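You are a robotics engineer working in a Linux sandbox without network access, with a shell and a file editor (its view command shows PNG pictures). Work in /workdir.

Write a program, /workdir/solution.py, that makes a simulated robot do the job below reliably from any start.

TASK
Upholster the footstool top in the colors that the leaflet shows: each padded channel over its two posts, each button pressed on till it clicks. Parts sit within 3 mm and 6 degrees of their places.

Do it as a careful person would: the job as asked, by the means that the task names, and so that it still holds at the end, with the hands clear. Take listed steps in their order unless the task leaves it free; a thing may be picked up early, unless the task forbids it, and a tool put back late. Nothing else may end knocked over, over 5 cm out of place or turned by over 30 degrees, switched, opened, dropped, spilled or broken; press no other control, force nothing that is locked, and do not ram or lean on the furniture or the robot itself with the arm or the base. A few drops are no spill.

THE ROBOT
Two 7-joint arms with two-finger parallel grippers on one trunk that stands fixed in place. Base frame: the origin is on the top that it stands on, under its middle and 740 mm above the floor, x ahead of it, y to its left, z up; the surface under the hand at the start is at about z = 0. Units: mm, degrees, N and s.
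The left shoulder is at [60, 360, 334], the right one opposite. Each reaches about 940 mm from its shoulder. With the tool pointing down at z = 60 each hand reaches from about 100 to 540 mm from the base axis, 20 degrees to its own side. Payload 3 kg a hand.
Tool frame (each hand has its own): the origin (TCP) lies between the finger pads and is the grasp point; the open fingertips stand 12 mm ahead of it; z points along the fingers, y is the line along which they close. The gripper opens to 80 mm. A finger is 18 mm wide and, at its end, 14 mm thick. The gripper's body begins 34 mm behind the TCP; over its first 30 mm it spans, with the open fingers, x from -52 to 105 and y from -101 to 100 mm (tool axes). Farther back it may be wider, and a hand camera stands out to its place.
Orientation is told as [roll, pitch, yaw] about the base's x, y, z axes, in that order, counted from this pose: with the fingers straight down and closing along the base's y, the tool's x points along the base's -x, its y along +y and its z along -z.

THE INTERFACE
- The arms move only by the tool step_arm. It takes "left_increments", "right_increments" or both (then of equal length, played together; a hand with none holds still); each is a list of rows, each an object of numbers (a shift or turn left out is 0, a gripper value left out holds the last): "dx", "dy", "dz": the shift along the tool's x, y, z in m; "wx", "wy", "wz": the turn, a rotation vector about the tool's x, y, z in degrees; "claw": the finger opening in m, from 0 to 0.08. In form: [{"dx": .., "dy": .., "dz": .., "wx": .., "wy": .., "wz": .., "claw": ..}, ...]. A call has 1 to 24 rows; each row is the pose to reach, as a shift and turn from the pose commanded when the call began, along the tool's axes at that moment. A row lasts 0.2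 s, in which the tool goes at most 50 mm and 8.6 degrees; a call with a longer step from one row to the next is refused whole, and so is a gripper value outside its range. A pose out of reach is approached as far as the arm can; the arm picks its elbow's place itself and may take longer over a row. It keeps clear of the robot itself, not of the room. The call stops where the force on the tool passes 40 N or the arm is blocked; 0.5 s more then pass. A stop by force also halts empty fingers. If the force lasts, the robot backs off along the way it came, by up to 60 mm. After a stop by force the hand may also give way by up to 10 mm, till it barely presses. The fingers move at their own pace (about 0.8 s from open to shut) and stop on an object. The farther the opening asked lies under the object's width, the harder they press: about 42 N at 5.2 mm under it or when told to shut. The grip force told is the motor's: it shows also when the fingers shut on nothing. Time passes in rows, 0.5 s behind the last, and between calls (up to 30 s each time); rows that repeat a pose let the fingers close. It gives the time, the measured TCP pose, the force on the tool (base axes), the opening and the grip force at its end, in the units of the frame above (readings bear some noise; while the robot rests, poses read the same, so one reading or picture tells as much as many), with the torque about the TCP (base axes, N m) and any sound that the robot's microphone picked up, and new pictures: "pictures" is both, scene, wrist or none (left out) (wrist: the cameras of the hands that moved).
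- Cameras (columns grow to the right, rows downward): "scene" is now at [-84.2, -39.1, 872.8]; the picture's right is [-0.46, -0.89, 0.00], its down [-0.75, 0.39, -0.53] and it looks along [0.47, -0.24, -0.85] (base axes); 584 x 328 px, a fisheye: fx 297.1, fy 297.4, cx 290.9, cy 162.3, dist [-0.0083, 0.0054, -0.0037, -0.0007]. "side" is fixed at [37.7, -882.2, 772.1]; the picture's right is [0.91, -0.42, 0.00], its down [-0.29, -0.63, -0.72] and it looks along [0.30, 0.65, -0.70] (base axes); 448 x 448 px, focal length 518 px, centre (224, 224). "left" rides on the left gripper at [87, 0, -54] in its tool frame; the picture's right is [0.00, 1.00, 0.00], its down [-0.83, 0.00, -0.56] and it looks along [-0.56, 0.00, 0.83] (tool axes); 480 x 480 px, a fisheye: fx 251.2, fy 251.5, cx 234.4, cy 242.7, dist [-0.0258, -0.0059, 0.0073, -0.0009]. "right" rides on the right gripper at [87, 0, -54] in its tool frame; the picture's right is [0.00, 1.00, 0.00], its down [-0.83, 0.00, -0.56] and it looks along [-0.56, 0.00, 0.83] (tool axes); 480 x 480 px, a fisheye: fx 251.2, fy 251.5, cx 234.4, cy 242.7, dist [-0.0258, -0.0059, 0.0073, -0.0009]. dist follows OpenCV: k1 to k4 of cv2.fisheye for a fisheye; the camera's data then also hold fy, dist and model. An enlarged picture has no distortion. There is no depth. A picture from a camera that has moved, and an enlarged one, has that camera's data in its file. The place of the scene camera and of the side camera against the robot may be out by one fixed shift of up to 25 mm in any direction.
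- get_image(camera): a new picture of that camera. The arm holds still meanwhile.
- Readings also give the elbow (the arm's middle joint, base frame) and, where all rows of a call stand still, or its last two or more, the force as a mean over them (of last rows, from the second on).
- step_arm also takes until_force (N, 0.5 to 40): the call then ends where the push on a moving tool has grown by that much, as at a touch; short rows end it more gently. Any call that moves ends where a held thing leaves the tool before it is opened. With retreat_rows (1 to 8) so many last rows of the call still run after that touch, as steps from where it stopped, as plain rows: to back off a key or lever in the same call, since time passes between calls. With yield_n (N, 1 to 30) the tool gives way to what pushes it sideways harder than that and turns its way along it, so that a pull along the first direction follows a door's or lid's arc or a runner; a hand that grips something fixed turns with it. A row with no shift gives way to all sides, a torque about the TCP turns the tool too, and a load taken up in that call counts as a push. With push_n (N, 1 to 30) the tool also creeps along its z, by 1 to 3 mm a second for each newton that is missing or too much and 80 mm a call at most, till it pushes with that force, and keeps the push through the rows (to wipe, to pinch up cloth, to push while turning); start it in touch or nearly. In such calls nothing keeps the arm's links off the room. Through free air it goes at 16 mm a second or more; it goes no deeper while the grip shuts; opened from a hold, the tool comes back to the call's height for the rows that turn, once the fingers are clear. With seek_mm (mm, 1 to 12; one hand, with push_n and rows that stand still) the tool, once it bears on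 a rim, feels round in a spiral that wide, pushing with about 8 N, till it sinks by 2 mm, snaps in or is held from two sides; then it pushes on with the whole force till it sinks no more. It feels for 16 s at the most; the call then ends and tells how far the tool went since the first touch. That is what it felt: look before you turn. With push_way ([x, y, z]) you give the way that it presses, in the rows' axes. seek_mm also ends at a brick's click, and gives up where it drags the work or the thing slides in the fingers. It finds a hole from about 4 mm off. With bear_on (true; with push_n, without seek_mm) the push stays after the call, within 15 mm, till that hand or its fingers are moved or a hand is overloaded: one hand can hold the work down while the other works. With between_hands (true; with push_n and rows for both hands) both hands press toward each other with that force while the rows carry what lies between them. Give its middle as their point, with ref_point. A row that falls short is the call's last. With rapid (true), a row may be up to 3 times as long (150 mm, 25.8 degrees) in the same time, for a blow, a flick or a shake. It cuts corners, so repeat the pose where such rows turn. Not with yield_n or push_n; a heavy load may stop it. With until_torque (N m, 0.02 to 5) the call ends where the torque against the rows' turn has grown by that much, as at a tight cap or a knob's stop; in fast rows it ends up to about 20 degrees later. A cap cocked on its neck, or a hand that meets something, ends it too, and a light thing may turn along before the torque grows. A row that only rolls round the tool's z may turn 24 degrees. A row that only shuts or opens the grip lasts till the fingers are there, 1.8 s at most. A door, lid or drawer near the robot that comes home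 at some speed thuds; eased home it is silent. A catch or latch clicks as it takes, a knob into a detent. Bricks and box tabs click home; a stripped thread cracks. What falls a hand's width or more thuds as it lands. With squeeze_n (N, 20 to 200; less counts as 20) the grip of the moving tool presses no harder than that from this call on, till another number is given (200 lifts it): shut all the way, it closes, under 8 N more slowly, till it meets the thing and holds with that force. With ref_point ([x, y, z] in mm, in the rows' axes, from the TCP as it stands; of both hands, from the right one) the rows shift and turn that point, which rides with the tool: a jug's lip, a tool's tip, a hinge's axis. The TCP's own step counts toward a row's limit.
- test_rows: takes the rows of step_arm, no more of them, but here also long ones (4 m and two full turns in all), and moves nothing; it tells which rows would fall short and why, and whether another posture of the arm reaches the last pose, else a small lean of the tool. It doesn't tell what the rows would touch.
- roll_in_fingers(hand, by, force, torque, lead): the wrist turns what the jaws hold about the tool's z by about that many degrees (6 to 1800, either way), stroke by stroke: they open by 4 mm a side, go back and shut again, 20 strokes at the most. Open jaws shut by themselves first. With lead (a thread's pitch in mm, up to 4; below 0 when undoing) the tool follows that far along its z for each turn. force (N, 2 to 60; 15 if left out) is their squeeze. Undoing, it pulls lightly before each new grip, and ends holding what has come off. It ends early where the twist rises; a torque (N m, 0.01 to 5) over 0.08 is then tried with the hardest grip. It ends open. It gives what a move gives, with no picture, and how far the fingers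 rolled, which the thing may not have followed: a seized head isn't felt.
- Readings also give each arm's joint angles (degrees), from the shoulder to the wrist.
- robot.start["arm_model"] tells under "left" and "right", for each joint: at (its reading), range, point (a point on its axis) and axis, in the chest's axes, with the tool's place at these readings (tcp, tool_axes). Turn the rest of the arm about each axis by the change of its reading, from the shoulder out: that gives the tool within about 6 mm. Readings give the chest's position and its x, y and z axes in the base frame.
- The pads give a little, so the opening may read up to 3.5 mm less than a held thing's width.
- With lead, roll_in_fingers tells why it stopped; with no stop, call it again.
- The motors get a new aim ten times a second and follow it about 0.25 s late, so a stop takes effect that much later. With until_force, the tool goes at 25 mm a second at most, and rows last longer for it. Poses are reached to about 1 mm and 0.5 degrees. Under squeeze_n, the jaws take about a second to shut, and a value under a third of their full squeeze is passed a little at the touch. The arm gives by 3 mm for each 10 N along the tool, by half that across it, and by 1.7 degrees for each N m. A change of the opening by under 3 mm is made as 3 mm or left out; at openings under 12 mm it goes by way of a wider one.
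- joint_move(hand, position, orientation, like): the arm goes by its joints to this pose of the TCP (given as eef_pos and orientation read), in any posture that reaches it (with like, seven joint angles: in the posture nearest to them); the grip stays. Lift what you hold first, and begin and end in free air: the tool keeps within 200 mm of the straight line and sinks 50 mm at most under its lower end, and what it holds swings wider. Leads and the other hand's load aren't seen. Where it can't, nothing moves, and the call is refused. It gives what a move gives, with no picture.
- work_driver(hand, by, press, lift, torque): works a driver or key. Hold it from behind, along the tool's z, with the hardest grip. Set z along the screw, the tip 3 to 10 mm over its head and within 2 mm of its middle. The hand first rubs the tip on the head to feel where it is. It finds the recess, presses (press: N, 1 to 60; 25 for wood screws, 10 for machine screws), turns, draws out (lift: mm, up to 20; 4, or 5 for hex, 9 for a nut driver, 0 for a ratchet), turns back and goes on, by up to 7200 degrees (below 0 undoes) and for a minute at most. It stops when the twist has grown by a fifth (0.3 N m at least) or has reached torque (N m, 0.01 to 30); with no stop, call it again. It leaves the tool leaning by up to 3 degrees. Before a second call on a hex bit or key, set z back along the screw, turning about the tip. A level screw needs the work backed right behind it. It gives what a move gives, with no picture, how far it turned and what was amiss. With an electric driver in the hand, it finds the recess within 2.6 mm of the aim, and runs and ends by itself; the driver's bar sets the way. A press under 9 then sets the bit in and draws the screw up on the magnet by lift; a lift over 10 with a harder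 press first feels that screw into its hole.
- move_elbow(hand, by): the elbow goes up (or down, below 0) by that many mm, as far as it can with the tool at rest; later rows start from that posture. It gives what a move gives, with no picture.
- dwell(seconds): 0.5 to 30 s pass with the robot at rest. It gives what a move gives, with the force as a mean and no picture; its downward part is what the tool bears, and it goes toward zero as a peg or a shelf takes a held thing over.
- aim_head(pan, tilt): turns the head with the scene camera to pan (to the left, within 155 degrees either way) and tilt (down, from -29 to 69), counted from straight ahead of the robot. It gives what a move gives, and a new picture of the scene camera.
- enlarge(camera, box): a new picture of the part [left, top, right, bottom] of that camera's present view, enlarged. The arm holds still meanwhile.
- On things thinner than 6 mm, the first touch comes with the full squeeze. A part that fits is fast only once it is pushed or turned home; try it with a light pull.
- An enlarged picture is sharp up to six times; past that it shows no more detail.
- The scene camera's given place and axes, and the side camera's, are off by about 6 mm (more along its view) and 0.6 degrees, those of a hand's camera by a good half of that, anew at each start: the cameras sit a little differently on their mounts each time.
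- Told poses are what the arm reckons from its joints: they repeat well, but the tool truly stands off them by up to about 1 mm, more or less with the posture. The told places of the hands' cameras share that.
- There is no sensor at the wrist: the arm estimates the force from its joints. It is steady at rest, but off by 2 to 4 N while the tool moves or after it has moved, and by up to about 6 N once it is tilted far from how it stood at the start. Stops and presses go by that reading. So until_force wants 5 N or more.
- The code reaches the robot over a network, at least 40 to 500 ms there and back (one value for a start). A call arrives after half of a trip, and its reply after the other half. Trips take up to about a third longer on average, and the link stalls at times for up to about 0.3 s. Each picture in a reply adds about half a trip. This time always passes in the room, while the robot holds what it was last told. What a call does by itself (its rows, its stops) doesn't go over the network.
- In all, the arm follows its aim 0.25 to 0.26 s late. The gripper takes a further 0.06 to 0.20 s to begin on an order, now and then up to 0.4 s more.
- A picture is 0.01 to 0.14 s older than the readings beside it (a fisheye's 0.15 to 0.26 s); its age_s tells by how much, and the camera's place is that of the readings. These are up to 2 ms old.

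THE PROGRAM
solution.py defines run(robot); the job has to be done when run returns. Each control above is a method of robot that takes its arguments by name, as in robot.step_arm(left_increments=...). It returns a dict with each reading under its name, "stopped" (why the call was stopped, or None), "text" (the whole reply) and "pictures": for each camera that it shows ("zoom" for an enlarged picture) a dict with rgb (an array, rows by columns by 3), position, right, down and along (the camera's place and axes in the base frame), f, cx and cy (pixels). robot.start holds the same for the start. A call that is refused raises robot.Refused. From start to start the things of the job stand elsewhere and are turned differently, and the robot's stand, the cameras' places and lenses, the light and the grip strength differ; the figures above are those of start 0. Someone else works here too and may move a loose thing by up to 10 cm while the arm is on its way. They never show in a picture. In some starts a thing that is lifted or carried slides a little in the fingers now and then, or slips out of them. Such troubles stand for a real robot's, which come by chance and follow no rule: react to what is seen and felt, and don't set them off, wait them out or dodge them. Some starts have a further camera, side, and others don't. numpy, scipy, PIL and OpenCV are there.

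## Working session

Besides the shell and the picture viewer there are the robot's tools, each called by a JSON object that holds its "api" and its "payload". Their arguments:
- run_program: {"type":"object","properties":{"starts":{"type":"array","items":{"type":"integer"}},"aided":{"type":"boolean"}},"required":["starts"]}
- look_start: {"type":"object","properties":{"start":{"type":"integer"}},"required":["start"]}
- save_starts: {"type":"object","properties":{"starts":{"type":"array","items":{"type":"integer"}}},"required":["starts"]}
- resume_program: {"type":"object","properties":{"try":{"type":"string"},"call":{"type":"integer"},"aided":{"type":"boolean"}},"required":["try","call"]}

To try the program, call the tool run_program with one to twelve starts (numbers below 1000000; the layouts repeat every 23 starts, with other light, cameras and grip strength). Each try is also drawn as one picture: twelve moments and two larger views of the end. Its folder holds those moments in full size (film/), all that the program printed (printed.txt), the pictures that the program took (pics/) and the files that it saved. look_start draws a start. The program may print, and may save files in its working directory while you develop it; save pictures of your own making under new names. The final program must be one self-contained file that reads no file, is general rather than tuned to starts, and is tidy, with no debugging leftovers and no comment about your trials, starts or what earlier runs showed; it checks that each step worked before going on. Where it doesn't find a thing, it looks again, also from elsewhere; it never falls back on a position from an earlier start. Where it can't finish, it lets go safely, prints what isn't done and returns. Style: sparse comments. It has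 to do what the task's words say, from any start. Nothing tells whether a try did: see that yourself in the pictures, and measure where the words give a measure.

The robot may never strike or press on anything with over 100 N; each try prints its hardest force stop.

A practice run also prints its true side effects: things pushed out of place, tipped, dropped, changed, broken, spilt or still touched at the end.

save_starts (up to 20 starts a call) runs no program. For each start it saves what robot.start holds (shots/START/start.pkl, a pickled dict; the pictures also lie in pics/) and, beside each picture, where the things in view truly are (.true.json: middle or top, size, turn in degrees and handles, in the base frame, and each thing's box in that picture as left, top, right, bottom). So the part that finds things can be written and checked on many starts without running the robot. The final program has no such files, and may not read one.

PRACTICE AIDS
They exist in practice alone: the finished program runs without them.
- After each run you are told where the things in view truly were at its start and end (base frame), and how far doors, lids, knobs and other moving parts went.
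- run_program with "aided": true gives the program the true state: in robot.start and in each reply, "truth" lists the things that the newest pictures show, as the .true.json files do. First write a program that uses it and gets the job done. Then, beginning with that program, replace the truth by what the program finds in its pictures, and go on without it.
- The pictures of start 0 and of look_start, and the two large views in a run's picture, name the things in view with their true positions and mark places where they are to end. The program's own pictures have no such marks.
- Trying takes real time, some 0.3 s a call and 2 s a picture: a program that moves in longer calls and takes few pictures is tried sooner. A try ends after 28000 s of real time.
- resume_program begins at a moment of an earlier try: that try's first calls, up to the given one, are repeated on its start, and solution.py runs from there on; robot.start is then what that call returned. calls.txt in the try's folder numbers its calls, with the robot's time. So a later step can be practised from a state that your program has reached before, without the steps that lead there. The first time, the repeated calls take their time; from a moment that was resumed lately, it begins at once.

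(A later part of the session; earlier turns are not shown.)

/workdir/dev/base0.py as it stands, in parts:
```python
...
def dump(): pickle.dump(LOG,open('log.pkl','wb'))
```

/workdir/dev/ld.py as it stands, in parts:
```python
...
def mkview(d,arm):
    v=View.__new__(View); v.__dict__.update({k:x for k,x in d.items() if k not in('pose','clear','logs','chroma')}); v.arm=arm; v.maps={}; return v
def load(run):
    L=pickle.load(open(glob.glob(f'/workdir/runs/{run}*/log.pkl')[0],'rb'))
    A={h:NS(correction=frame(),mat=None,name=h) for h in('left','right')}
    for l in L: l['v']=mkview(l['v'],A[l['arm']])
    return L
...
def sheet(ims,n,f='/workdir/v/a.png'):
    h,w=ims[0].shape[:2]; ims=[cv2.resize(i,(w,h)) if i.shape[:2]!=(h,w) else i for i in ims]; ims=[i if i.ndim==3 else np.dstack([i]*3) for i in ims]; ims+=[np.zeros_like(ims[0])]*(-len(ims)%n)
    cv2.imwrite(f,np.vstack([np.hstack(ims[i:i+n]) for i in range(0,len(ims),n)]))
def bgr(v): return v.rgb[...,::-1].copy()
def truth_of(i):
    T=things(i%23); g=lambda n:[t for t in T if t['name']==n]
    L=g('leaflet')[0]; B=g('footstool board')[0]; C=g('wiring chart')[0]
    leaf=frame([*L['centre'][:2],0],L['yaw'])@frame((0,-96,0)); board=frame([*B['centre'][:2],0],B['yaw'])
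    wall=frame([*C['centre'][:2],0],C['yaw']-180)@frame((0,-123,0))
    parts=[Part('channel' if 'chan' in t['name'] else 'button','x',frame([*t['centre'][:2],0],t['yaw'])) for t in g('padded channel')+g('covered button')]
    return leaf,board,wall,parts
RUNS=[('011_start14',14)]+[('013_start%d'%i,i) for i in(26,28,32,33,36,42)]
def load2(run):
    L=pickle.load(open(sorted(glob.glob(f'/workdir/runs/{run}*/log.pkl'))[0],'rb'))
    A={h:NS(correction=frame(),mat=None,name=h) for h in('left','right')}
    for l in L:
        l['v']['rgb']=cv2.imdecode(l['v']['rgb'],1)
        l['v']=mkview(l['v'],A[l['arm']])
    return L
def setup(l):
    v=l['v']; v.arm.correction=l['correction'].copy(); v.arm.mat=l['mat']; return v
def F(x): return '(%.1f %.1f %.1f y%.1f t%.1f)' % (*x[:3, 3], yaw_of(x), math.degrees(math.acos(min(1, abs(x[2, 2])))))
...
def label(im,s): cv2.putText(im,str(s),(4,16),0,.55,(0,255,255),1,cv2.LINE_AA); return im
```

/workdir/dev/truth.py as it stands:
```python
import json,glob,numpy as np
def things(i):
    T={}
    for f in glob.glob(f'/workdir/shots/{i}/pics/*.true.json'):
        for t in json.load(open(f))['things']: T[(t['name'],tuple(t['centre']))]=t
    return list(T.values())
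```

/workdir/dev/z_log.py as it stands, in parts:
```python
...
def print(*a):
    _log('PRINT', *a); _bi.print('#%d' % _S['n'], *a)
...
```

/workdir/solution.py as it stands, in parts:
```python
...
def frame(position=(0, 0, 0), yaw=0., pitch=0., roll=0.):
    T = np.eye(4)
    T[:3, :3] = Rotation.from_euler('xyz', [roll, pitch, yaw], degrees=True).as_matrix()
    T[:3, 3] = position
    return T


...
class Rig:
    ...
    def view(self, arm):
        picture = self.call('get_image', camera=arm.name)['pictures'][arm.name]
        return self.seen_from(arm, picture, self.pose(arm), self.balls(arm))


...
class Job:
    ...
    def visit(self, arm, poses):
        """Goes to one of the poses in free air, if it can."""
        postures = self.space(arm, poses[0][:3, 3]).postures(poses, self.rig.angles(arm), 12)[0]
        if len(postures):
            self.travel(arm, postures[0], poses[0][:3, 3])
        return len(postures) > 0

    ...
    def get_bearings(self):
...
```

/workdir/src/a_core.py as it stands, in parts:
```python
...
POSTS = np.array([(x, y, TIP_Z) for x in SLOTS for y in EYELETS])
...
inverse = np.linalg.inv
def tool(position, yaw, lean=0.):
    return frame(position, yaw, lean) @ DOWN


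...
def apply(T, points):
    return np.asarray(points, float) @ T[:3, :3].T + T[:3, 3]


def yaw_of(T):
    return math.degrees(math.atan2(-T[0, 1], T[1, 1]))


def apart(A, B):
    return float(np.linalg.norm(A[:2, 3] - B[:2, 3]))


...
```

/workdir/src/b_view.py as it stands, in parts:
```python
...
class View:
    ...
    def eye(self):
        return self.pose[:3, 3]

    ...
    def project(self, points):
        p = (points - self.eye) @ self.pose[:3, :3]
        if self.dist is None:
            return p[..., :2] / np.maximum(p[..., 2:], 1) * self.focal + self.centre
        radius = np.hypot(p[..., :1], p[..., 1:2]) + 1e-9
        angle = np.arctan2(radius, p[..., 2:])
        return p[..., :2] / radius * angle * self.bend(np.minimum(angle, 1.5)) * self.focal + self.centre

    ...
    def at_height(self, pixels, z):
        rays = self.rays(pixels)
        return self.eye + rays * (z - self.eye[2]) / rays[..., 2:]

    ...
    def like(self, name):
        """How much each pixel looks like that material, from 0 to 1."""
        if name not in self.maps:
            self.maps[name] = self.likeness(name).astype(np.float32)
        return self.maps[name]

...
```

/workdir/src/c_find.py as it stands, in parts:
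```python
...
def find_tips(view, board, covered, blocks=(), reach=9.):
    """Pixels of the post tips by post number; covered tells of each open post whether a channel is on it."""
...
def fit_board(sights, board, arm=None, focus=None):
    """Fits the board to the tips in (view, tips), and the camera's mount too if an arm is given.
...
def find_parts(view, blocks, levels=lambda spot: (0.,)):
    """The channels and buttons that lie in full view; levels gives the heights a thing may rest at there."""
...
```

View /workdir/v/a.png

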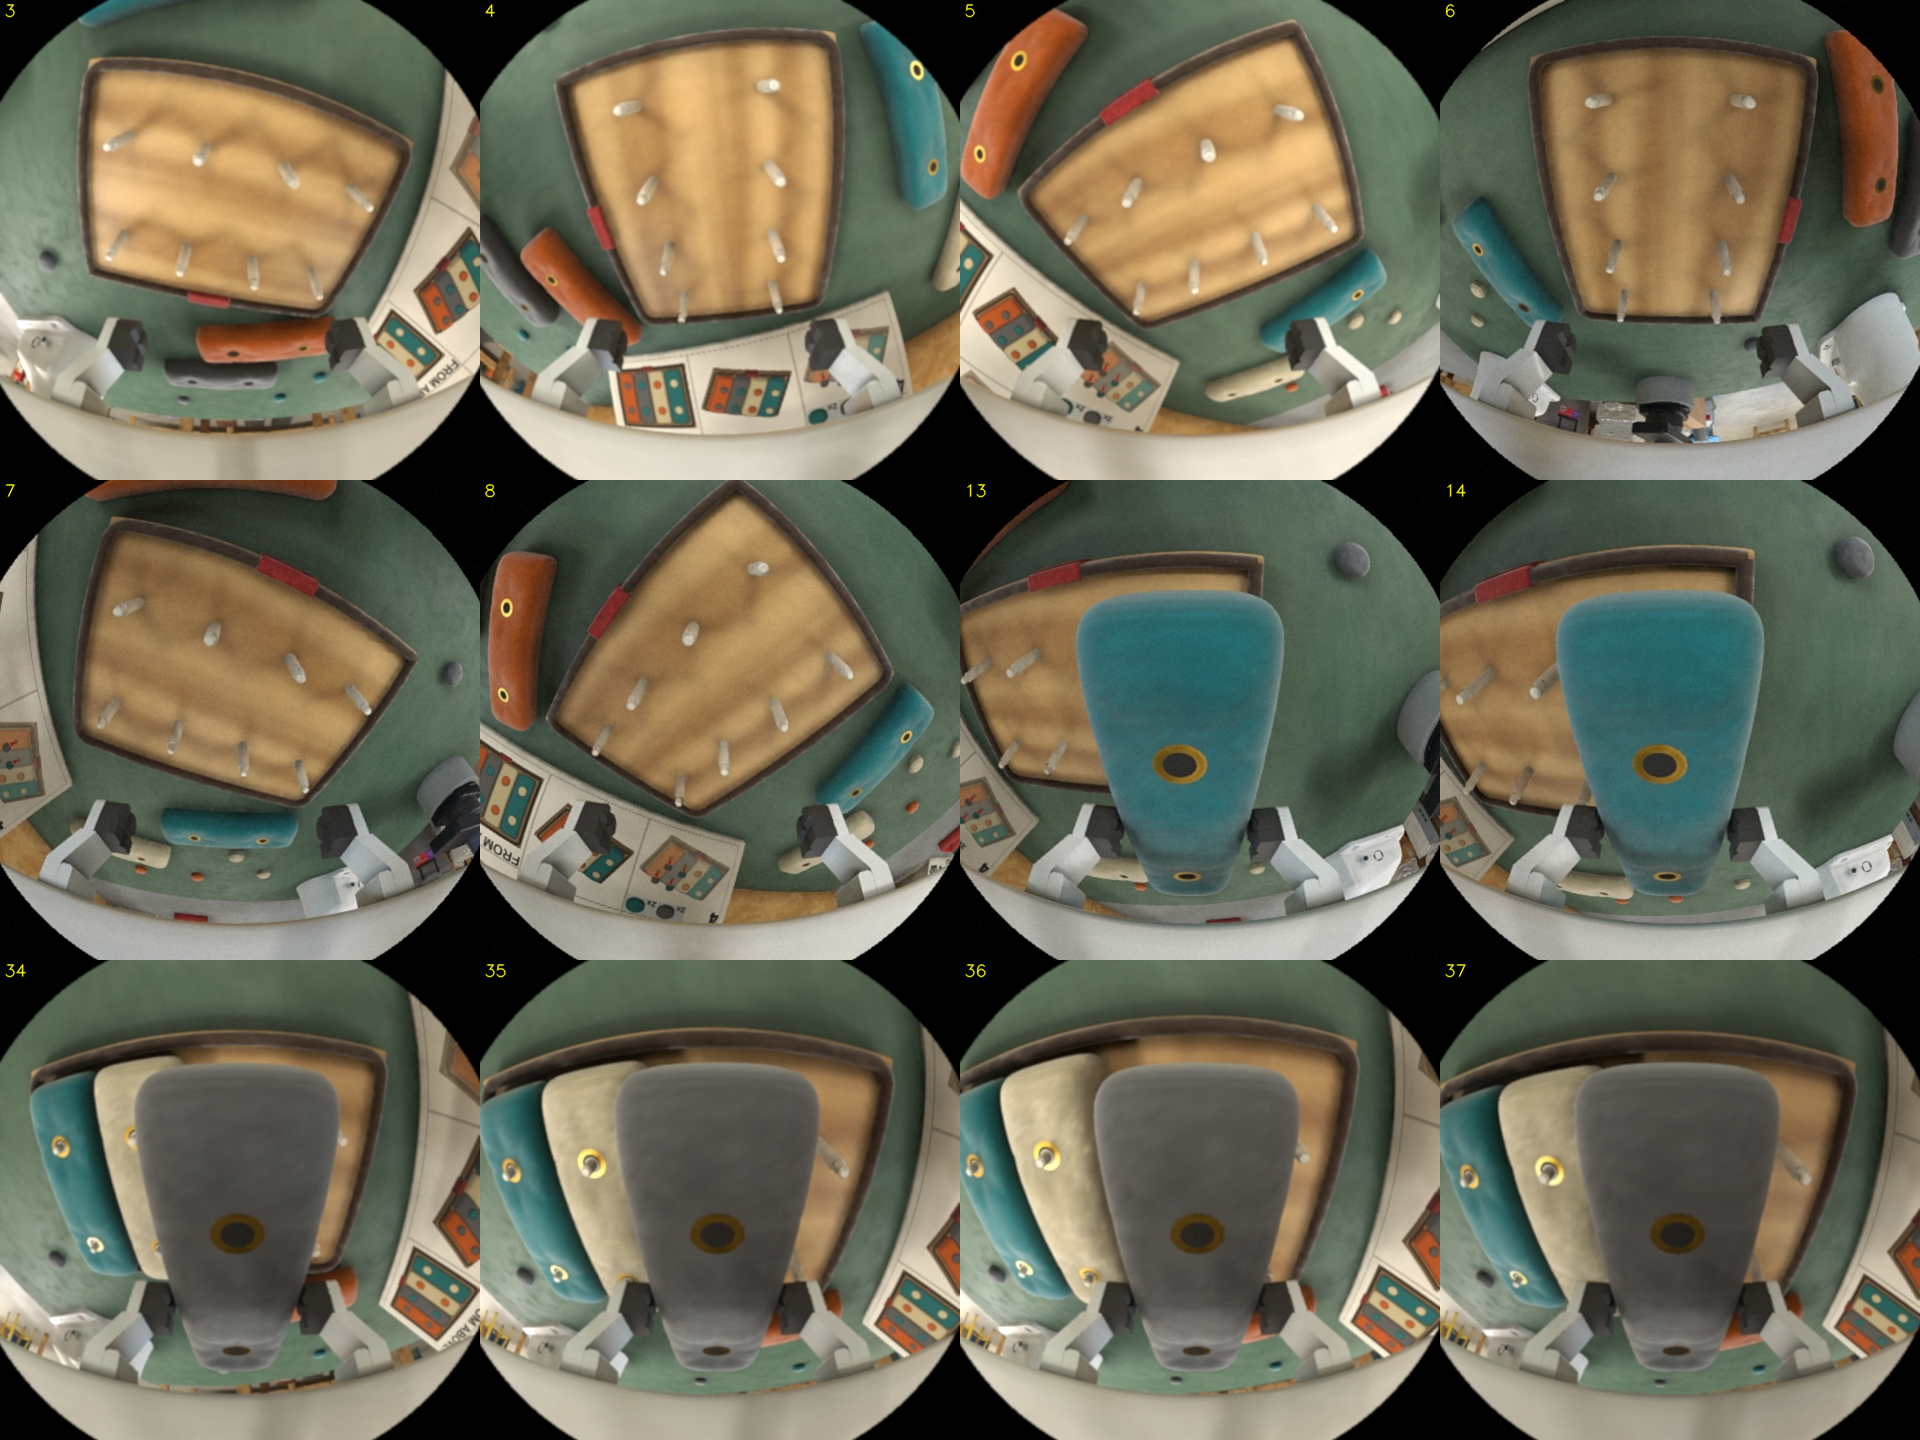

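```bash
cd /workdir; cat dev/t2.py; export OMP_NUM_THREADS=1 OPENBLAS_NUM_THREADS=1
cat > dev/u2.py <<'EOF'
exec(open('/workdir/dev/ld.py').read())
np.set_printoptions(precision=2,suppress=True,linewidth=200)
for run,s in RUNS[:3]:
    L=load(run); print(run,[(i,l['arm'][0],l.get('tag'),round(l['v'].tool[2,3]),round(yaw_of(l['v'].tool))) for i,l in enumerate(L[:16])])
EOF
python3 dev/u2.py
```

```text
exec(open('/workdir/dev/ld.py').read())
def err(A,B,mod=360): 
    D=inverse(B)@A; return (round(D[0,3],1),round(D[1,3],1),round((yaw_of(D)+mod/2)%mod-mod/2,1))
def prep(run,i):
    leaf,board,wall,parts=truth_of(i); L=load(run); g=lambda *t:[l['v'] for l in L if l['tag'] in t]
    for v in g('over'): v.chroma
    V=g('cal')
    if V:
        a=V[0].arm; b=board
        for it in range(2):
            S=[(v,find_tips(v,b,dict.fromkeys(range(8),False))) for v in V]; b,e=fit_board(S,b,a)
    return leaf,board,wall,parts,L,g
if __name__=='__main__':
  for run,i in RUNS:
    leaf,board,wall,parts,L,g=prep(run,i)
    blocks=MAST + FEET+leaflet_blocks(leaf)+wall_blocks(wall)+board_blocks(board)
    seen={k:[] for k in range(len(parts))}; false=[]; t0=time.time(); n=0
    for l in L:
        if l['tag'] in('panelzoom',): continue
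        n+=1
        for p in find_parts(l['v'],blocks):
            d=[apart(p.pose,t.pose) if t.kind==p.kind else 1e3 for t in parts]; k=int(np.argmin(d))
            if d[k]<25: seen[k].append((l['tag'][0]+l['arm'][0],p.colour[0],round(d[k]),round(p.score,1)))
            else: false.append((l['tag'],str(p),np.round(p.pose[:2,3]).tolist(),round(p.score,2)))
    print(i,'views',n,round((time.time()-t0)/n,2),'s/view')
    for k,t in enumerate(parts): print('  ',t.kind[0],t.pose[:2,3].astype(int),' '.join('%s:%s%d/%.1f'%s for s in seen[k]))
    print('  false',false)
011_start14 [(0, 'l', 'first', 410, 0), (1, 'r', 'first', 410, 0), (2, 'l', 'survey', 360, -36), (3, 'l', 'survey', 360, -144), (4, 'l', 'survey', 360, -180), (5, 'r', 'survey', 360, 89), (6, 'r', 'survey', 360, 61), (7, 'r', 'survey', 360, 173), (8, 'r', 'panel', 240, 45), (9, 'r', 'panelzoom', 240, 45), (10, 'r', 'side', 260, 115), (11, 'r', 'sidezoom', 260, 115)]
013_start26 [(0, 'l', 'first', 410, 0), (1, 'r', 'first', 410, 0), (2, 'l', 'over', 410, 22), (3, 'l', 'survey', 380, -170), (4, 'l', 'survey', 380, 20), (5, 'l', 'cal', 135, -60), (6, 'l', 'cal', 135, -130), (7, 'l', 'cal', 135, 10), (8, 'l', 'panel', 240, 43), (9, 'l', 'panelzoom', 240, 43), (10, 'l', 'close', 240, 43), (11, 'r', 'survey', 380, 10), (12, 'r', 'survey', 380, 170), (13, 'r', 'close', 106, 50), (14, 'r', 'close', 106, 56), (15, 'r', 'close', 100, -30)]
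013_start28 [(0, 'l', 'first', 410, 0), (1, 'r', 'first', 410, 0), (2, 'l', 'over', 410, 22), (3, 'l', 'survey', 380, -170), (4, 'l', 'survey', 380, 20), (5, 'l', 'cal', 135, 0), (6, 'l', 'cal', 135, -70), (7, 'l', 'cal', 134, 70), (8, 'l', 'panel', 240, 0), (9, 'l', 'panelzoom', 240, 0), (10, 'l', 'close', 106, -117), (11, 'l', 'close', 100, -150), (12, 'l', 'close', 106, 153), (13, 'r', 'survey', 380, 10), (14, 'r', 'survey', 380, 170), (15, 'r', 'close', 100, 90)]
```

```bash
cd /workdir; cat > build.sh <<'EOF'
#!/bin/sh
cd /workdir; cat src/[a-y]_*.py > solution.py
case "$1" in final) ;; "") cat dev/z_log.py >> solution.py;; *) cat "$1" dev/z_log.py >> solution.py;; esac
python3 -c "import ast;ast.parse(open('solution.py').read())" && wc -l solution.py
EOF
cat > dev/x_cal.py <<'EOF'

def _work(self):
    rig, bench = self.rig, self.bench
    self.get_bearings()
    for arm in self.arms:
        c = bench.board[:3, 3]
        y0 = None
        for z, lean, back in ((135,0,0),(260,0,0),(80,0,0),(135,20,0),(135,-20,0),(135,0,70),(135,0,-70),(80,0,-50),(190,0,0)):
            yaws = range(0,360,24) if y0 is None else [y0]
            poses = [tool(c + (0,0,z), y) @ frame((back,0,0)) @ frame(pitch=lean) for y in yaws]
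            try:
                if self.visit(arm, poses):
                    v = rig.view(arm); y0 = yaw_of(v.tool) if y0 is None else y0
            except Trouble as t: print(t)
        for dy, z in ((-120,135),(120,135),(180,135),(-60,80),(60,80),(-90,260),(90,260)):
            try:
                if self.visit(arm, [tool(c + (0,0,z), y0+dy)]): rig.view(arm)
            except Trouble as t: print(t)
Job.work = _work
EOF
./build.sh dev/x_cal.py
```

```text
1641 solution.py
```

{"api": "run_program", "payload": {"starts": [47,43,49,55]}}

```text
start 47: the program ran to its end; ended at 223 s after 146 calls; force stops 0; side effects: none; picture: runs/019_start47/film.png
truly, at the start (base frame, mm): footstool board middle [333.0, -103.0, 25.0], turned -16.0 degrees; padded channel middle [315.0, 86.0, 16.0], turned -87.0 degrees; padded channel middle [484.0, 180.0, 16.0], turned 78.0 degrees; padded channel middle [302.0, -375.0, 16.0], turned 87.0 degrees; padded channel middle [368.0, -282.0, 16.0], turned -88.0 degrees; covered button middle [295.0, 179.0, 7.0], turned -88.0 degrees; covered button middle [234.0, 258.0, 7.0], turned -178.0 degrees; covered button middle [357.0, 293.0, 7.0], turned -20.0 degrees; covered button middle [472.0, 302.0, 7.0], turned 173.0 degrees; covered button middle [408.0, -512.0, 7.0], turned -47.0 degrees; covered button middle [470.0, -427.0, 7.0], turned 150.0 degrees; covered button middle [213.0, -524.0, 7.0], turned -101.0 degrees; covered button middle [113.0, -157.0, 7.0], turned 97.0 degrees; leaflet middle [609.0, -164.0, 133.0], turned -93.0 degrees; wiring chart middle [861.0, -100.0, 195.0], turned 90.0 degrees
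truly, at the end (base frame, mm): footstool board middle [333.0, -103.0, 25.0], turned -16.0 degrees; padded channel middle [315.0, 86.0, 16.0], turned -87.0 degrees; padded channel middle [484.0, 180.0, 16.0], turned 78.0 degrees; padded channel middle [302.0, -375.0, 16.0], turned 87.0 degrees; padded channel middle [368.0, -282.0, 16.0], turned -88.0 degrees; covered button middle [295.0, 179.0, 7.0], turned -88.0 degrees; covered button middle [234.0, 258.0, 7.0], turned -178.0 degrees; covered button middle [357.0, 293.0, 7.0], turned -20.0 degrees; covered button middle [472.0, 302.0, 7.0], turned 173.0 degrees; covered button middle [408.0, -512.0, 7.0], turned -47.0 degrees; covered button middle [470.0, -427.0, 7.0], turned 150.0 degrees; covered button middle [213.0, -524.0, 7.0], turned -101.0 degrees; covered button middle [113.0, -157.0, 7.0], turned 97.0 degrees
#146 Not done: channel 1, channel 2, channel 3, channel 4, button 1, button 2, button 3, button 4, button 5, button 6, button 7, button 8
views 42 cpu 7

start 43: the program ran to its end; ended at 214 s after 146 calls; force stops 0; side effects: none; picture: runs/019_start43/film.png
truly, at the start (base frame, mm): footstool board middle [274.0, -26.0, 25.0], turned -2.0 degrees; padded channel middle [481.0, 404.0, 16.0], turned -118.0 degrees; padded channel middle [423.0, 202.0, 16.0], turned -177.0 degrees; padded channel middle [527.0, -407.0, 16.0], turned 6.0 degrees; padded channel middle [289.0, -340.0, 16.0], turned 21.0 degrees; covered button middle [542.0, 261.0, 7.0], turned -89.0 degrees; covered button middle [361.0, 123.0, 7.0], turned 12.0 degrees; covered button middle [342.0, 446.0, 7.0], turned 126.0 degrees; covered button middle [341.0, 239.0, 7.0], turned 80.0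 degrees; covered button middle [433.0, -246.0, 7.0], turned 77.0 degrees; covered button middle [446.0, -98.0, 7.0], turned -38.0 degrees; covered button middle [438.0, -348.0, 7.0], turned 45.0 degrees; covered button middle [286.0, -169.0, 7.0], turned 53.0 degrees; leaflet middle [616.0, -2.0, 133.0], turned -89.0 degrees; wiring chart middle [861.0, 0.0, 195.0], turned 90.0 degrees
truly, at the end (base frame, mm): footstool board middle [274.0, -26.0, 25.0], turned -2.0 degrees; padded channel middle [481.0, 404.0, 16.0], turned -118.0 degrees; padded channel middle [423.0, 202.0, 16.0], turned -177.0 degrees; padded channel middle [527.0, -407.0, 16.0], turned 6.0 degrees; padded channel middle [289.0, -340.0, 16.0], turned 21.0 degrees; covered button middle [542.0, 261.0, 7.0], turned -89.0 degrees; covered button middle [361.0, 123.0, 7.0], turned 12.0 degrees; covered button middle [342.0, 446.0, 7.0], turned 126.0 degrees; covered button middle [341.0, 239.0, 7.0], turned 80.0 degrees; covered button middle [433.0, -246.0, 7.0], turned 77.0 degrees; covered button middle [446.0, -98.0, 7.0], turned -38.0 degrees; covered button middle [438.0, -348.0, 7.0], turned 45.0 degrees; covered button middle [286.0, -169.0, 7.0], turned 53.0 degrees
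#146 Not done: channel 1, channel 2, channel 3, channel 4, button 1, button 2, button 3, button 4, button 5, button 6, button 7, button 8
views 42 cpu 7

start 49: the program ran to its end; ended at 248 s after 147 calls; force stops 0; side effects: none; picture: runs/019_start49/film.png
truly, at the start (base frame, mm): footstool board middle [295.0, -179.0, 25.0], turned 49.0 degrees; padded channel middle [118.0, -124.0, 16.0], turned 129.0 degrees; padded channel middle [217.0, 160.0, 16.0], turned -50.0 degrees; padded channel middle [543.0, -286.0, 16.0], turned -34.0 degrees; padded channel middle [464.0, -234.0, 16.0], turned -40.0 degrees; covered button middle [0.0, 213.0, 7.0], turned -152.0 degrees; covered button middle [264.0, 315.0, 7.0], turned 92.0 degrees; covered button middle [166.0, 227.0, 7.0], turned -62.0 degrees; covered button middle [94.0, -50.0, 7.0], turned 63.0 degrees; covered button middle [538.0, -421.0, 7.0], turned -48.0 degrees; covered button middle [340.0, -339.0, 7.0], turned 23.0 degrees; covered button middle [757.0, -287.0, 7.0], turned -5.0 degrees; covered button middle [666.0, -329.0, 7.0], turned -7.0 degrees; leaflet middle [499.0, 58.0, 133.0], turned -47.0 degrees; wiring chart middle [680.0, 256.0, 195.0], turned 135.0 degrees
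truly, at the end (base frame, mm): footstool board middle [295.0, -179.0, 25.0], turned 49.0 degrees; padded channel middle [118.0, -124.0, 16.0], turned 129.0 degrees; padded channel middle [217.0, 160.0, 16.0], turned -50.0 degrees; padded channel middle [543.0, -286.0, 16.0], turned -34.0 degrees; padded channel middle [464.0, -234.0, 16.0], turned -40.0 degrees; covered button middle [0.0, 213.0, 7.0], turned -152.0 degrees; covered button middle [264.0, 315.0, 7.0], turned 92.0 degrees; covered button middle [166.0, 227.0, 7.0], turned -62.0 degrees; covered button middle [94.0, -50.0, 7.0], turned 63.0 degrees; covered button middle [538.0, -421.0, 7.0], turned -48.0 degrees; covered button middle [340.0, -339.0, 7.0], turned 23.0 degrees; covered button middle [757.0, -287.0, 7.0], turned -5.0 degrees; covered button middle [666.0, -329.0, 7.0], turned -7.0 degrees
#147 Not done: channel 1, channel 2, channel 3, channel 4, button 1, button 2, button 3, button 4, button 5, button 6, button 7, button 8
views 41 cpu 7

start 55: the program ran to its end; ended at 234 s after 147 calls; force stops 0; side effects: none; picture: runs/019_start55/film.png
truly, at the start (base frame, mm): footstool board middle [345.0, -153.0, 25.0], turned -94.0 degrees; padded channel middle [306.0, 61.0, 16.0], turned -81.0 degrees; padded channel middle [530.0, 156.0, 16.0], turned -85.0 degrees; padded channel middle [258.0, -454.0, 16.0], turned -110.0 degrees; padded channel middle [339.0, -344.0, 16.0], turned -95.0 degrees; covered button middle [185.0, 187.0, 7.0], turned 34.0 degrees; covered button middle [392.0, 147.0, 7.0], turned -135.0 degrees; covered button middle [402.0, 243.0, 7.0], turned 52.0 degrees; covered button middle [120.0, -113.0, 7.0], turned 141.0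 degrees; covered button middle [606.0, -433.0, 7.0], turned 93.0 degrees; covered button middle [366.0, -601.0, 7.0], turned -38.0 degrees; covered button middle [389.0, -458.0, 7.0], turned -107.0 degrees; covered button middle [542.0, -499.0, 7.0], turned -121.0 degrees; leaflet middle [571.0, -164.0, 133.0], turned -90.0 degrees; wiring chart middle [811.0, -150.0, 195.0], turned 90.0 degrees
truly, at the end (base frame, mm): footstool board middle [345.0, -153.0, 25.0], turned -94.0 degrees; padded channel middle [306.0, 61.0, 16.0], turned -81.0 degrees; padded channel middle [530.0, 156.0, 16.0], turned -85.0 degrees; padded channel middle [258.0, -454.0, 16.0], turned -110.0 degrees; padded channel middle [339.0, -344.0, 16.0], turned -95.0 degrees; covered button middle [185.0, 187.0, 7.0], turned 34.0 degrees; covered button middle [392.0, 147.0, 7.0], turned -135.0 degrees; covered button middle [402.0, 243.0, 7.0], turned 52.0 degrees; covered button middle [120.0, -113.0, 7.0], turned 141.0 degrees; covered button middle [606.0, -433.0, 7.0], turned 93.0 degrees; covered button middle [366.0, -601.0, 7.0], turned -38.0 degrees; covered button middle [389.0, -458.0, 7.0], turned -107.0 degrees; covered button middle [542.0, -499.0, 7.0], turned -121.0 degrees
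#147 Not done: channel 1, channel 2, channel 3, channel 4, button 1, button 2, button 3, button 4, button 5, button 6, button 7, button 8
views 42 cpu 7
```

```bash
cd /workdir; export OMP_NUM_THREADS=1 OPENBLAS_NUM_THREADS=1
cat > dev/u2.py <<'EOF'
exec(open('/workdir/dev/ld.py').read())
np.set_printoptions(precision=2,suppress=True,linewidth=200)
OUT={}
def corr(a): return np.r_[a.correction[:3,3],Rotation.from_matrix(a.correction[:3,:3]).as_euler('xyz',degrees=True)]
for s in (47,43,49,55):
    L=load2('019_start%d'%s); T=truth_of(s)[1]
    for arm in('left','right'):
        V=[l for l in L if l['arm']==arm and (l['tag']=='calibrate' or l['call']>34 and l['tag']=='')and l['v'].tool[2,3]<300 and l['board'] is not None and apart(l['v'].tool,l['board'])<100]
        a=setup(V[-1]).arm; print(s,arm,len(V),'3-view',corr(a))
        b=V[-1]['board']; vs=[l['v'] for l in V]
        for it in range(2):
            S=[(v,find_tips(v,b,dict.fromkeys(range(8),False))) for v in vs]; b,e=fit_board(S,b,a)
        print('   all',corr(a),F(inverse(T)@b),'n',len(e),'med',np.median(e).round(2),np.percentile(e,90).round(2))
        OUT[s,arm]=(S,b,a.correction.copy())
        for v,t in S:
            if t and s==47:
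                E=np.array([(v.at_height(p,50)-apply(b,POSTS[k])) for k,p in t.items()])@frame(yaw=yaw_of(v.tool))[:3,:3]
                print('      ',F(inverse(b)@v.tool),len(t),E[:,:2].mean(0),E[:,:2].std(0))
pickle.dump({k:([(dict(told=v.told,tool=v.tool,focal=v.focal,centre=v.centre,dist=v.dist),t) for v,t in S],b,c) for k,(S,b,c) in OUT.items()},open('v/cal.pkl','wb'))
EOF
python3 dev/u2.py
```

```text
47 left 16 3-view [-0.49 -3.78  6.46 -0.4   0.1   0.06]
   all [-0.6  -2.    6.14  0.11  0.14 -0.09] (-0.5 -1.5 -0.0 y0.1 t0.0) n 121 med 0.53 1.13
       (-0.8 0.7 135.5 y-104.1 t0.1) 8 [0.19 0.23] [0.46 0.48]
       (-1.0 -0.2 259.2 y-104.1 t0.1) 8 [ 0.12 -0.24] [0.52 0.8 ]
       (-0.4 -0.3 80.1 y-104.1 t0.1) 7 [-0.38  0.12] [0.25 0.4 ]
       (-0.1 -0.2 134.7 y-104.1 t20.2) 8 [-0.21  0.26] [0.28 0.58]
       (-0.6 0.2 134.4 y-104.3 t19.9) 8 [-0.33  0.12] [0.58 0.32]
       (16.5 67.4 134.7 y-104.2 t0.2) 8 [-0.29 -0.1 ] [0.28 0.3 ]
       (-17.6 -68.0 134.6 y-104.2 t0.0) 7 [0.68 0.06] [0.36 0.49]
       (-12.8 -48.4 79.8 y-104.2 t0.0) 7 [ 0.24 -0.14] [0.19 0.34]
       (-0.8 0.3 189.6 y-104.1 t0.0) 8 [ 0.59 -0.19] [0.46 0.75]
       (-0.1 -0.3 135.3 y136.0 t0.2) 8 [ 0.14 -0.23] [0.24 0.46]
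       (-0.4 -0.2 135.2 y16.0 t0.1) 8 [0.03 0.18] [0.4  0.29]
       (-0.6 -0.1 134.6 y76.0 t0.1) 8 [-0.2   0.05] [0.28 0.17]
       (-0.2 -0.1 79.9 y-164.1 t0.2) 6 [-0.02  0.06] [0.31 0.23]
       (-0.9 0.6 79.4 y-44.3 t0.1) 6 [-0.52  0.05] [0.51 0.2 ]
       (-0.7 0.5 260.3 y166.0 t0.1) 8 [ 0.06 -0.33] [0.51 0.43]
       (-0.5 -0.1 259.6 y-14.0 t0.0) 8 [ 0.2  -0.35] [0.56 0.4 ]
47 right 16 3-view [ 4.07 -7.93  7.55 -1.7  -0.23 -0.11]
   all [ 3.52 -3.33  7.78 -0.1   0.07 -0.45] (-1.5 -1.4 -0.0 y0.1 t0.0) n 120 med 0.36 0.73
       (0.5 -0.4 135.1 y112.0 t0.0) 8 [-0.08 -0.01] [0.22 0.23]
       (0.8 -0.1 260.2 y112.0 t0.0) 8 [ 0.16 -0.19] [0.45 0.48]
       (-0.1 0.1 80.3 y112.0 t0.0) 7 [0.06 0.  ] [0.13 0.23]
       (0.2 0.2 135.1 y111.9 t20.2) 8 [0.09 0.02] [0.13 0.21]
       (0.2 0.2 135.0 y112.0 t19.9) 8 [0.06 0.19] [0.22 0.09]
       (26.6 -64.5 135.4 y111.8 t0.0) 8 [-0.23 -0.05] [0.3  0.29]
       (-25.4 64.2 135.0 y111.8 t0.1) 7 [ 0.3 -0.2] [0.25 0.32]
       (-18.5 46.6 80.1 y111.8 t0.3) 6 [ 0.11 -0.1 ] [0.2 0.3]
       (0.1 0.3 190.2 y111.8 t0.2) 8 [ 0.18 -0.05] [0.19 0.4 ]
       (-0.2 -0.0 134.8 y-7.8 t0.2) 8 [-0.16 -0.03] [0.16 0.34]
       (-0.3 -0.4 134.5 y-128.1 t0.2) 8 [-0.    0.09] [0.3  0.21]
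       (-0.1 0.1 135.3 y-68.0 t0.2) 8 [0.14 0.04] [0.16 0.36]
       (0.4 0.2 80.3 y52.1 t0.1) 6 [-0.29  0.21] [0.36 0.22]
       (-0.1 0.3 79.8 y172.1 t0.1) 6 [-0.43  0.05] [0.2  0.17]
       (0.0 0.3 260.1 y22.2 t0.1) 8 [-0.23 -0.23] [0.46 0.33]
       (-0.3 0.1 259.8 y-158.0 t0.1) 8 [0.   0.17] [0.38 0.34]
43 left 16 3-view [-3.59  0.91 -7.21 -0.08  0.03  0.12]
   all [-3.2   2.55 -7.71  0.38 -0.02  0.04] (-0.4 -1.0 -0.0 y-0.2 t0.0) n 119 med 0.5 1.02
43 right 16 3-view [ 2.   -1.98  1.98 -0.5   0.24  0.09]
   all [ 1.21 -1.51  1.83 -0.33  0.53 -0.11] (-0.5 -0.6 -0.0 y0.1 t0.0) n 122 med 0.36 0.81
49 left 15 3-view [-3.49 -0.67  3.49  0.01  0.2   0.22]
   all [-3.5   0.07  2.96  0.22  0.24 -0.06] (-0.3 -1.6 -0.0 y-0.2 t0.0) n 111 med 0.45 0.93
49 right 16 3-view [ 0.46  0.07  6.19 -0.57 -0.34 -0.2 ]
   all [ 0.39  1.14  5.79 -0.28 -0.26 -0.03] (-0.4 -1.7 -0.0 y-0.2 t0.0) n 116 med 0.4 0.96
55 left 16 3-view [-1.9  -1.2   2.71  0.07 -0.15 -0.07]
   all [-2.62 -0.56  2.05  0.25  0.04 -0.03] (-1.2 -0.0 0.0 y-0.1 t0.0) n 116 med 0.35 0.92
55 right 16 3-view [ 3.79 -0.83  6.18 -0.17  0.14 -0.  ]
   all [3.09 1.05 6.05 0.36 0.41 0.1 ] (-0.7 -0.5 -0.0 y-0.2 t0.0) n 114 med 0.49 0.96
```

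```bash
cd /workdir; export OMP_NUM_THREADS=1 OPENBLAS_NUM_THREADS=1
cat > dev/u3.py <<'EOF'
exec(open('/workdir/dev/ld.py').read())
np.set_printoptions(precision=2,suppress=True,linewidth=200)
D=pickle.load(open('v/cal.pkl','rb'))
R=[]
for (s,arm),(S,b,c) in D.items():
    a=NS(correction=c); S=[(mkview(d,a),t) for d,t in S if t]
    def res(x,full=False):
        a.correction=c@frame(x[:3],*x[3:6]); P=apply(b,POSTS+np.c_[x[6:22].reshape(8,2),np.full(8,x[22])])
        r=[(v.project(P[k])-p) for v,t in S for k,p in t.items()]
        if full: return [(v,k,p,P[k]) for v,t in S for k,p in t.items()]
        return np.ravel(r)
    f=least_squares(res,np.zeros(23),loss='soft_l1',f_scale=.5); x=f.x
    P=x[6:22].reshape(8,2)
    print(s,arm,'dcorr',x[:6],'dz',x[22].round(2),'rms px',np.sqrt((res(x)**2).mean()).round(2)); print('   dx',P[:,0],'dy',P[:,1])
    for v,k,p,Q in res(x,True):
        e=(v.at_height(p,Q[2])-Q)[:2]; d=(Q-v.eye)[:2]; n=np.linalg.norm(d); h=v.eye[2]-Q[2]
        R.append((n/h,h,e@d/n,(e[0]*d[1]-e[1]*d[0])/n,np.linalg.norm(p-v.centre)))
R=np.array(R)
for h0,h1 in((0,100),(100,170),(170,400)):
  for t0,t1 in zip(np.arange(0,1.8,.2),np.arange(.2,2,.2)):
    m=(R[:,0]>=t0)&(R[:,0]<t1)&(R[:,1]>=h0)&(R[:,1]<h1)
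    if m.sum()>2: print(h0,round(t0,1),m.sum(),'radial',R[m,2].mean().round(2),R[m,2].std().round(2),'tang',R[m,3].std().round(2))
EOF
python3 dev/u3.py
```

```text
47 left dcorr [-0.04 -0.87 -0.68 -0.01  0.02 -0.13] dz -0.76 rms px 0.44
   dx [-0.98 -0.82 -0.35 -0.59  0.33  0.35  0.97  1.09] dy [-0.42  0.51 -0.38  0.48 -0.37  0.47 -0.38  0.6 ]
47 right dcorr [ 0.02 -0.46 -0.48  0.04 -0.01 -0.08] dz -0.39 rms px 0.34
   dx [-0.61 -0.62 -0.21 -0.12  0.37  0.28  0.67  0.65] dy [-0.23  0.36 -0.19  0.28 -0.16  0.17 -0.23  0.15]
43 left dcorr [-0.18 -1.03 -0.31 -0.03  0.05 -0.12] dz -1.19 rms px 0.35
   dx [-0.79 -0.91 -0.33 -0.35  0.36  0.27  0.96  0.88] dy [-0.39  0.38 -0.41  0.35 -0.24  0.39 -0.12  0.5 ]
43 right dcorr [-0.12 -1.04 -0.27  0.    0.03 -0.13] dz -1.12 rms px 0.3
   dx [-0.82 -0.85 -0.22 -0.18  0.35  0.38  0.86  0.76] dy [-0.48  0.42 -0.41  0.33 -0.29  0.27 -0.25  0.41]
49 left dcorr [-0.07 -0.55 -0.82 -0.04  0.01 -0.11] dz -0.38 rms px 0.38
   dx [-0.85 -0.78 -0.21 -0.2   0.25  0.31  0.82  0.62] dy [-0.38  0.51 -0.4   0.39 -0.34  0.47 -0.28  0.65]
49 right dcorr [ 0.07 -1.11  0.05  0.01 -0.03 -0.11] dz -1.43 rms px 0.38
   dx [-0.94 -0.86 -0.4  -0.16  0.29  0.33  0.77  0.62] dy [-0.3   0.45 -0.41  0.36 -0.43  0.29 -0.32  0.62]
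55 left dcorr [-0.11 -0.34 -0.97 -0.04  0.03 -0.09] dz -0.17 rms px 0.58
   dx [-0.83 -0.75 -0.3  -0.28  0.3   0.19  0.92  0.86] dy [-0.6   0.29 -0.38  0.3  -0.32  0.31 -0.21  0.34]
55 right dcorr [-0.05 -1.09  0.07 -0.04  0.02 -0.11] dz -1.25 rms px 0.49
   dx [-0.65 -0.61 -0.16 -0.32  0.43  0.21  0.99  0.72] dy [-0.3   0.32 -0.28  0.39 -0.18  0.27 -0.22  0.37]
0 0.0 3 radial 0.03 0.12 tang 0.18
0 0.2 13 radial 0.13 0.1 tang 0.09
0 0.4 32 radial 0.15 0.19 tang 0.17
0 0.6 21 radial -0.0 0.23 tang 0.18
0 0.8 29 radial -0.05 0.2 tang 0.15
0 1.0 22 radial -0.24 0.23 tang 0.15
0 1.2 27 radial -0.32 0.36 tang 0.15
0 1.4 39 radial -0.15 0.41 tang 0.19
0 1.6 23 radial 0.13 0.42 tang 1.01
100 0.0 13 radial 0.15 0.14 tang 0.11
100 0.2 71 radial 0.23 0.24 tang 0.15
100 0.4 82 radial 0.19 0.27 tang 0.18
100 0.6 73 radial 0.02 0.32 tang 0.15
100 0.8 97 radial -0.04 0.43 tang 0.23
100 1.0 42 radial -0.17 0.38 tang 0.22
100 1.2 57 radial -0.37 0.45 tang 0.25
100 1.4 15 radial -0.19 0.68 tang 0.21
100 1.6 16 radial 0.08 0.76 tang 0.24
170 0.0 41 radial 0.26 0.31 tang 0.22
170 0.2 75 radial 0.38 0.33 tang 0.25
170 0.4 77 radial 0.17 0.44 tang 0.27
170 0.6 59 radial -0.19 0.55 tang 0.24
170 0.8 12 radial -0.35 0.6 tang 0.27
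```

```bash
cd /workdir; export OMP_NUM_THREADS=1 OPENBLAS_NUM_THREADS=1
grep -n -B7 "slipped" runs/018_start47/trace.txt | cut -c1-170; sed -n '155,160p;490,496p;558,564p;672,679p' runs/018_start47/calls.txt | cut -c1-100
cat > dev/u1.py <<'EOF'
exec(open('/workdir/dev/ld.py').read())
L=load2('018_start47')
ims=[label(bgr(L[i]['v']),i) for i in (42,43,50)]
for i in (42,43,50):
    v=setup(L[i]); ims.append(label(np.dstack([(255*v.like('grey')).astype(np.uint8)]*2+[(255*v.clear).astype(np.uint8)]),i))
    print([ (str(p),F(p.pose),round(p.score,2)) for p in find_parts(v,[])])
sheet(ims,3)
EOF
python3 dev/u1.py
```

```text
123- 151  203.9   sight -> grey channel(421.2 389.7 0.0 y-89.5 t0.0)2.50
124- 153  206.4    view 40 (421.2 390.2 56.0 y0.4 t0.3)
125- 153  206.4   sight -> grey channel(420.7 390.2 0.0 y-89.5 t0.0)2.50
126- 156  210.8   view 41 (421.0 390.0 30.9 y0.4 t0.4)
127- 156  210.8   check_load -> Truegrey channel(1.8 -0.1 31.1 y89.8 t0.1)1.00
128- 157  212.9  thread left (28.0 0.0 14.0 y-0.0 t0.0)
129- 157  212.9   enter left way0.1(399.8 -126.8 45.1 y-105.1 t0.1)[0.0, 0.0, 50.0][55.0, 25.0, 0.0, 118.0, 0.0, 37.0, -50.0]
130: 158  215.2 PRINT the grey channel slipped out of the fingers
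--
305- 482  803.4  enter left way0.4(269.7 90.0 31.5 y-180.0 t0.0)[0.0, 0.0, 50.0][52.0, -4.0, -0.0, 167.0, -0.0, 17.0, -128.0]
306- 486  806.0  view 110 (270.1 90.4 105.9 y180.0 t0.4)
307- 488  809.8     ! step_arm stopped in row 5 (left hand): the force on the tool changed by as much None [269.6, 89.1, 43.5] [-3.0, -1.0, 2.0]
308- 488  809.8 PRINT something is in the way of the orange channel
309- 489  811.4 set_down left
310- 489  811.4  enter left way0.4(269.7 90.0 31.5 y-180.0 t0.0)[0.0, 0.0, 50.0][52.0, -4.0, -0.0, 167.0, -0.0, 17.0, -128.0]
311- 493  814.1  view 111 (269.0 90.0 106.0 y179.9 t0.1)
312: 495  817.9 PRINT the orange channel slipped out of the fingers
--
360- 556  901.6   sight -> orange channel(213.0 90.0 0.0 y-90.5 t0.0)2.50
361- 558  904.1    view 125 (212.7 89.6 56.5 y179.6 t0.3)
362- 558  904.1   sight -> orange channel(215.1 89.5 0.0 y-89.9 t0.0)2.50
363- 561  908.4   view 126 (215.7 89.3 31.2 y-179.9 t0.1)
364- 561  908.4   check_load -> Trueorange channel(-0.5 0.3 31.3 y90.2 t0.0)1.00
365- 562  910.5  thread right (84.0 0.0 14.0 y-0.0 t0.0)
366- 562  910.5   enter right way0.1(427.0 -130.1 45.3 y76.0 t0.0)[0.0, 0.0, 50.0][32.0, 5.0, -0.0, 150.0, -0.0, 25.0, -44.0]
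367: 563  912.4 PRINT the orange channel slipped out of the fingers
--
458- 668 1055.1   enter left way0.5(269.7 119.7 14.7 y126.5 t0.0)[0.0, 0.0, 50.0][49.0, -3.0, -0.0, 170.0, -0.0, 13.0, -185.0]
459- 672 1058.8    view 149 (270.6 118.4 89.4 y126.4 t0.2)
460- 672 1058.8   sight -> cream button(272.6 117.8 0.0 y114.5 t0.0)2.50
461- 674 1061.3    view 150 (272.2 118.2 39.7 y126.4 t0.2)
462- 674 1061.3   sight -> cream button(272.5 117.7 0.0 y114.5 t0.0)2.50
463- 677 1064.7   view 151 (272.4 117.4 14.9 y126.7 t0.2)
464- 677 1064.7   check_load -> Truecream button(-1.0 0.0 14.9 y90.0 t0.0)1.00
465: 678 1067.0 PRINT the cream button slipped out of the fingers
155 210.9 s get_image
156 212.9 s step_arm
157 215.2 s joint_move
158 216.9 s joint_move
159 218.1 s dwell
160 218.2 s get_image
490 814.2 s test_rows
491 814.4 s get_image
492 816.3 s step_arm
493 817.9 s step_arm
494 819.5 s step_arm
495 821.6 s joint_move
496 822.7 s dwell
558 908.4 s step_arm
559 908.5 s get_image
560 910.5 s step_arm
561 912.4 s joint_move
562 914.9 s step_arm
563 915.9 s joint_move
564 919.2 s joint_move
672 1063.6 s step_arm
673 1064.7 s step_arm
674 1064.8 s get_image
675 1067.0 s step_arm
676 1069.7 s joint_move
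677 1070.8 s dwell
678 1070.9 s get_image
679 1073.5 s step_arm
[('teal button', '(406.1 -521.2 0.0 y179.7 t0.0)', np.float64(0.04)), ('cream button', '(294.6 178.7 0.0 y77.0 t0.0)', np.float64(1.12)), ('grey button', '(107.6 -162.3 0.0 y144.4 t0.0)', np.float64(0.21))]
[('teal button', '(469.7 -434.5 0.0 y1.1 t0.0)', np.float64(0.07)), ('cream button', '(294.7 178.1 0.0 y168.0 t0.0)', np.float64(1.05)), ('cream button', '(234.7 256.7 0.0 y75.5 t0.0)', np.float64(0.98)), ('grey button', '(109.6 -161.9 0.0 y153.0 t0.0)', np.float64(0.19)), ('orange button', '(357.7 291.7 0.0 y168.8 t0.0)', np.float64(1.11)), ('orange button', '(472.8 300.7 0.0 y87.1 t0.0)', np.float64(1.03))]
[('cream button', '(292.9 178.6 0.0 y148.4 t0.0)', np.float64(0.81)), ('cream button', '(233.1 257.2 0.0 y130.0 t0.0)', np.float64(0.66)), ('grey button', '(82.5 286.2 0.0 y140.2 t0.0)', np.float64(0.19)), ('orange button', '(356.7 292.6 0.0 y139.7 t0.0)', np.float64(0.87)), ('orange button', '(472.1 301.1 0.0 y48.7 t0.0)', np.float64(1.18))]
```

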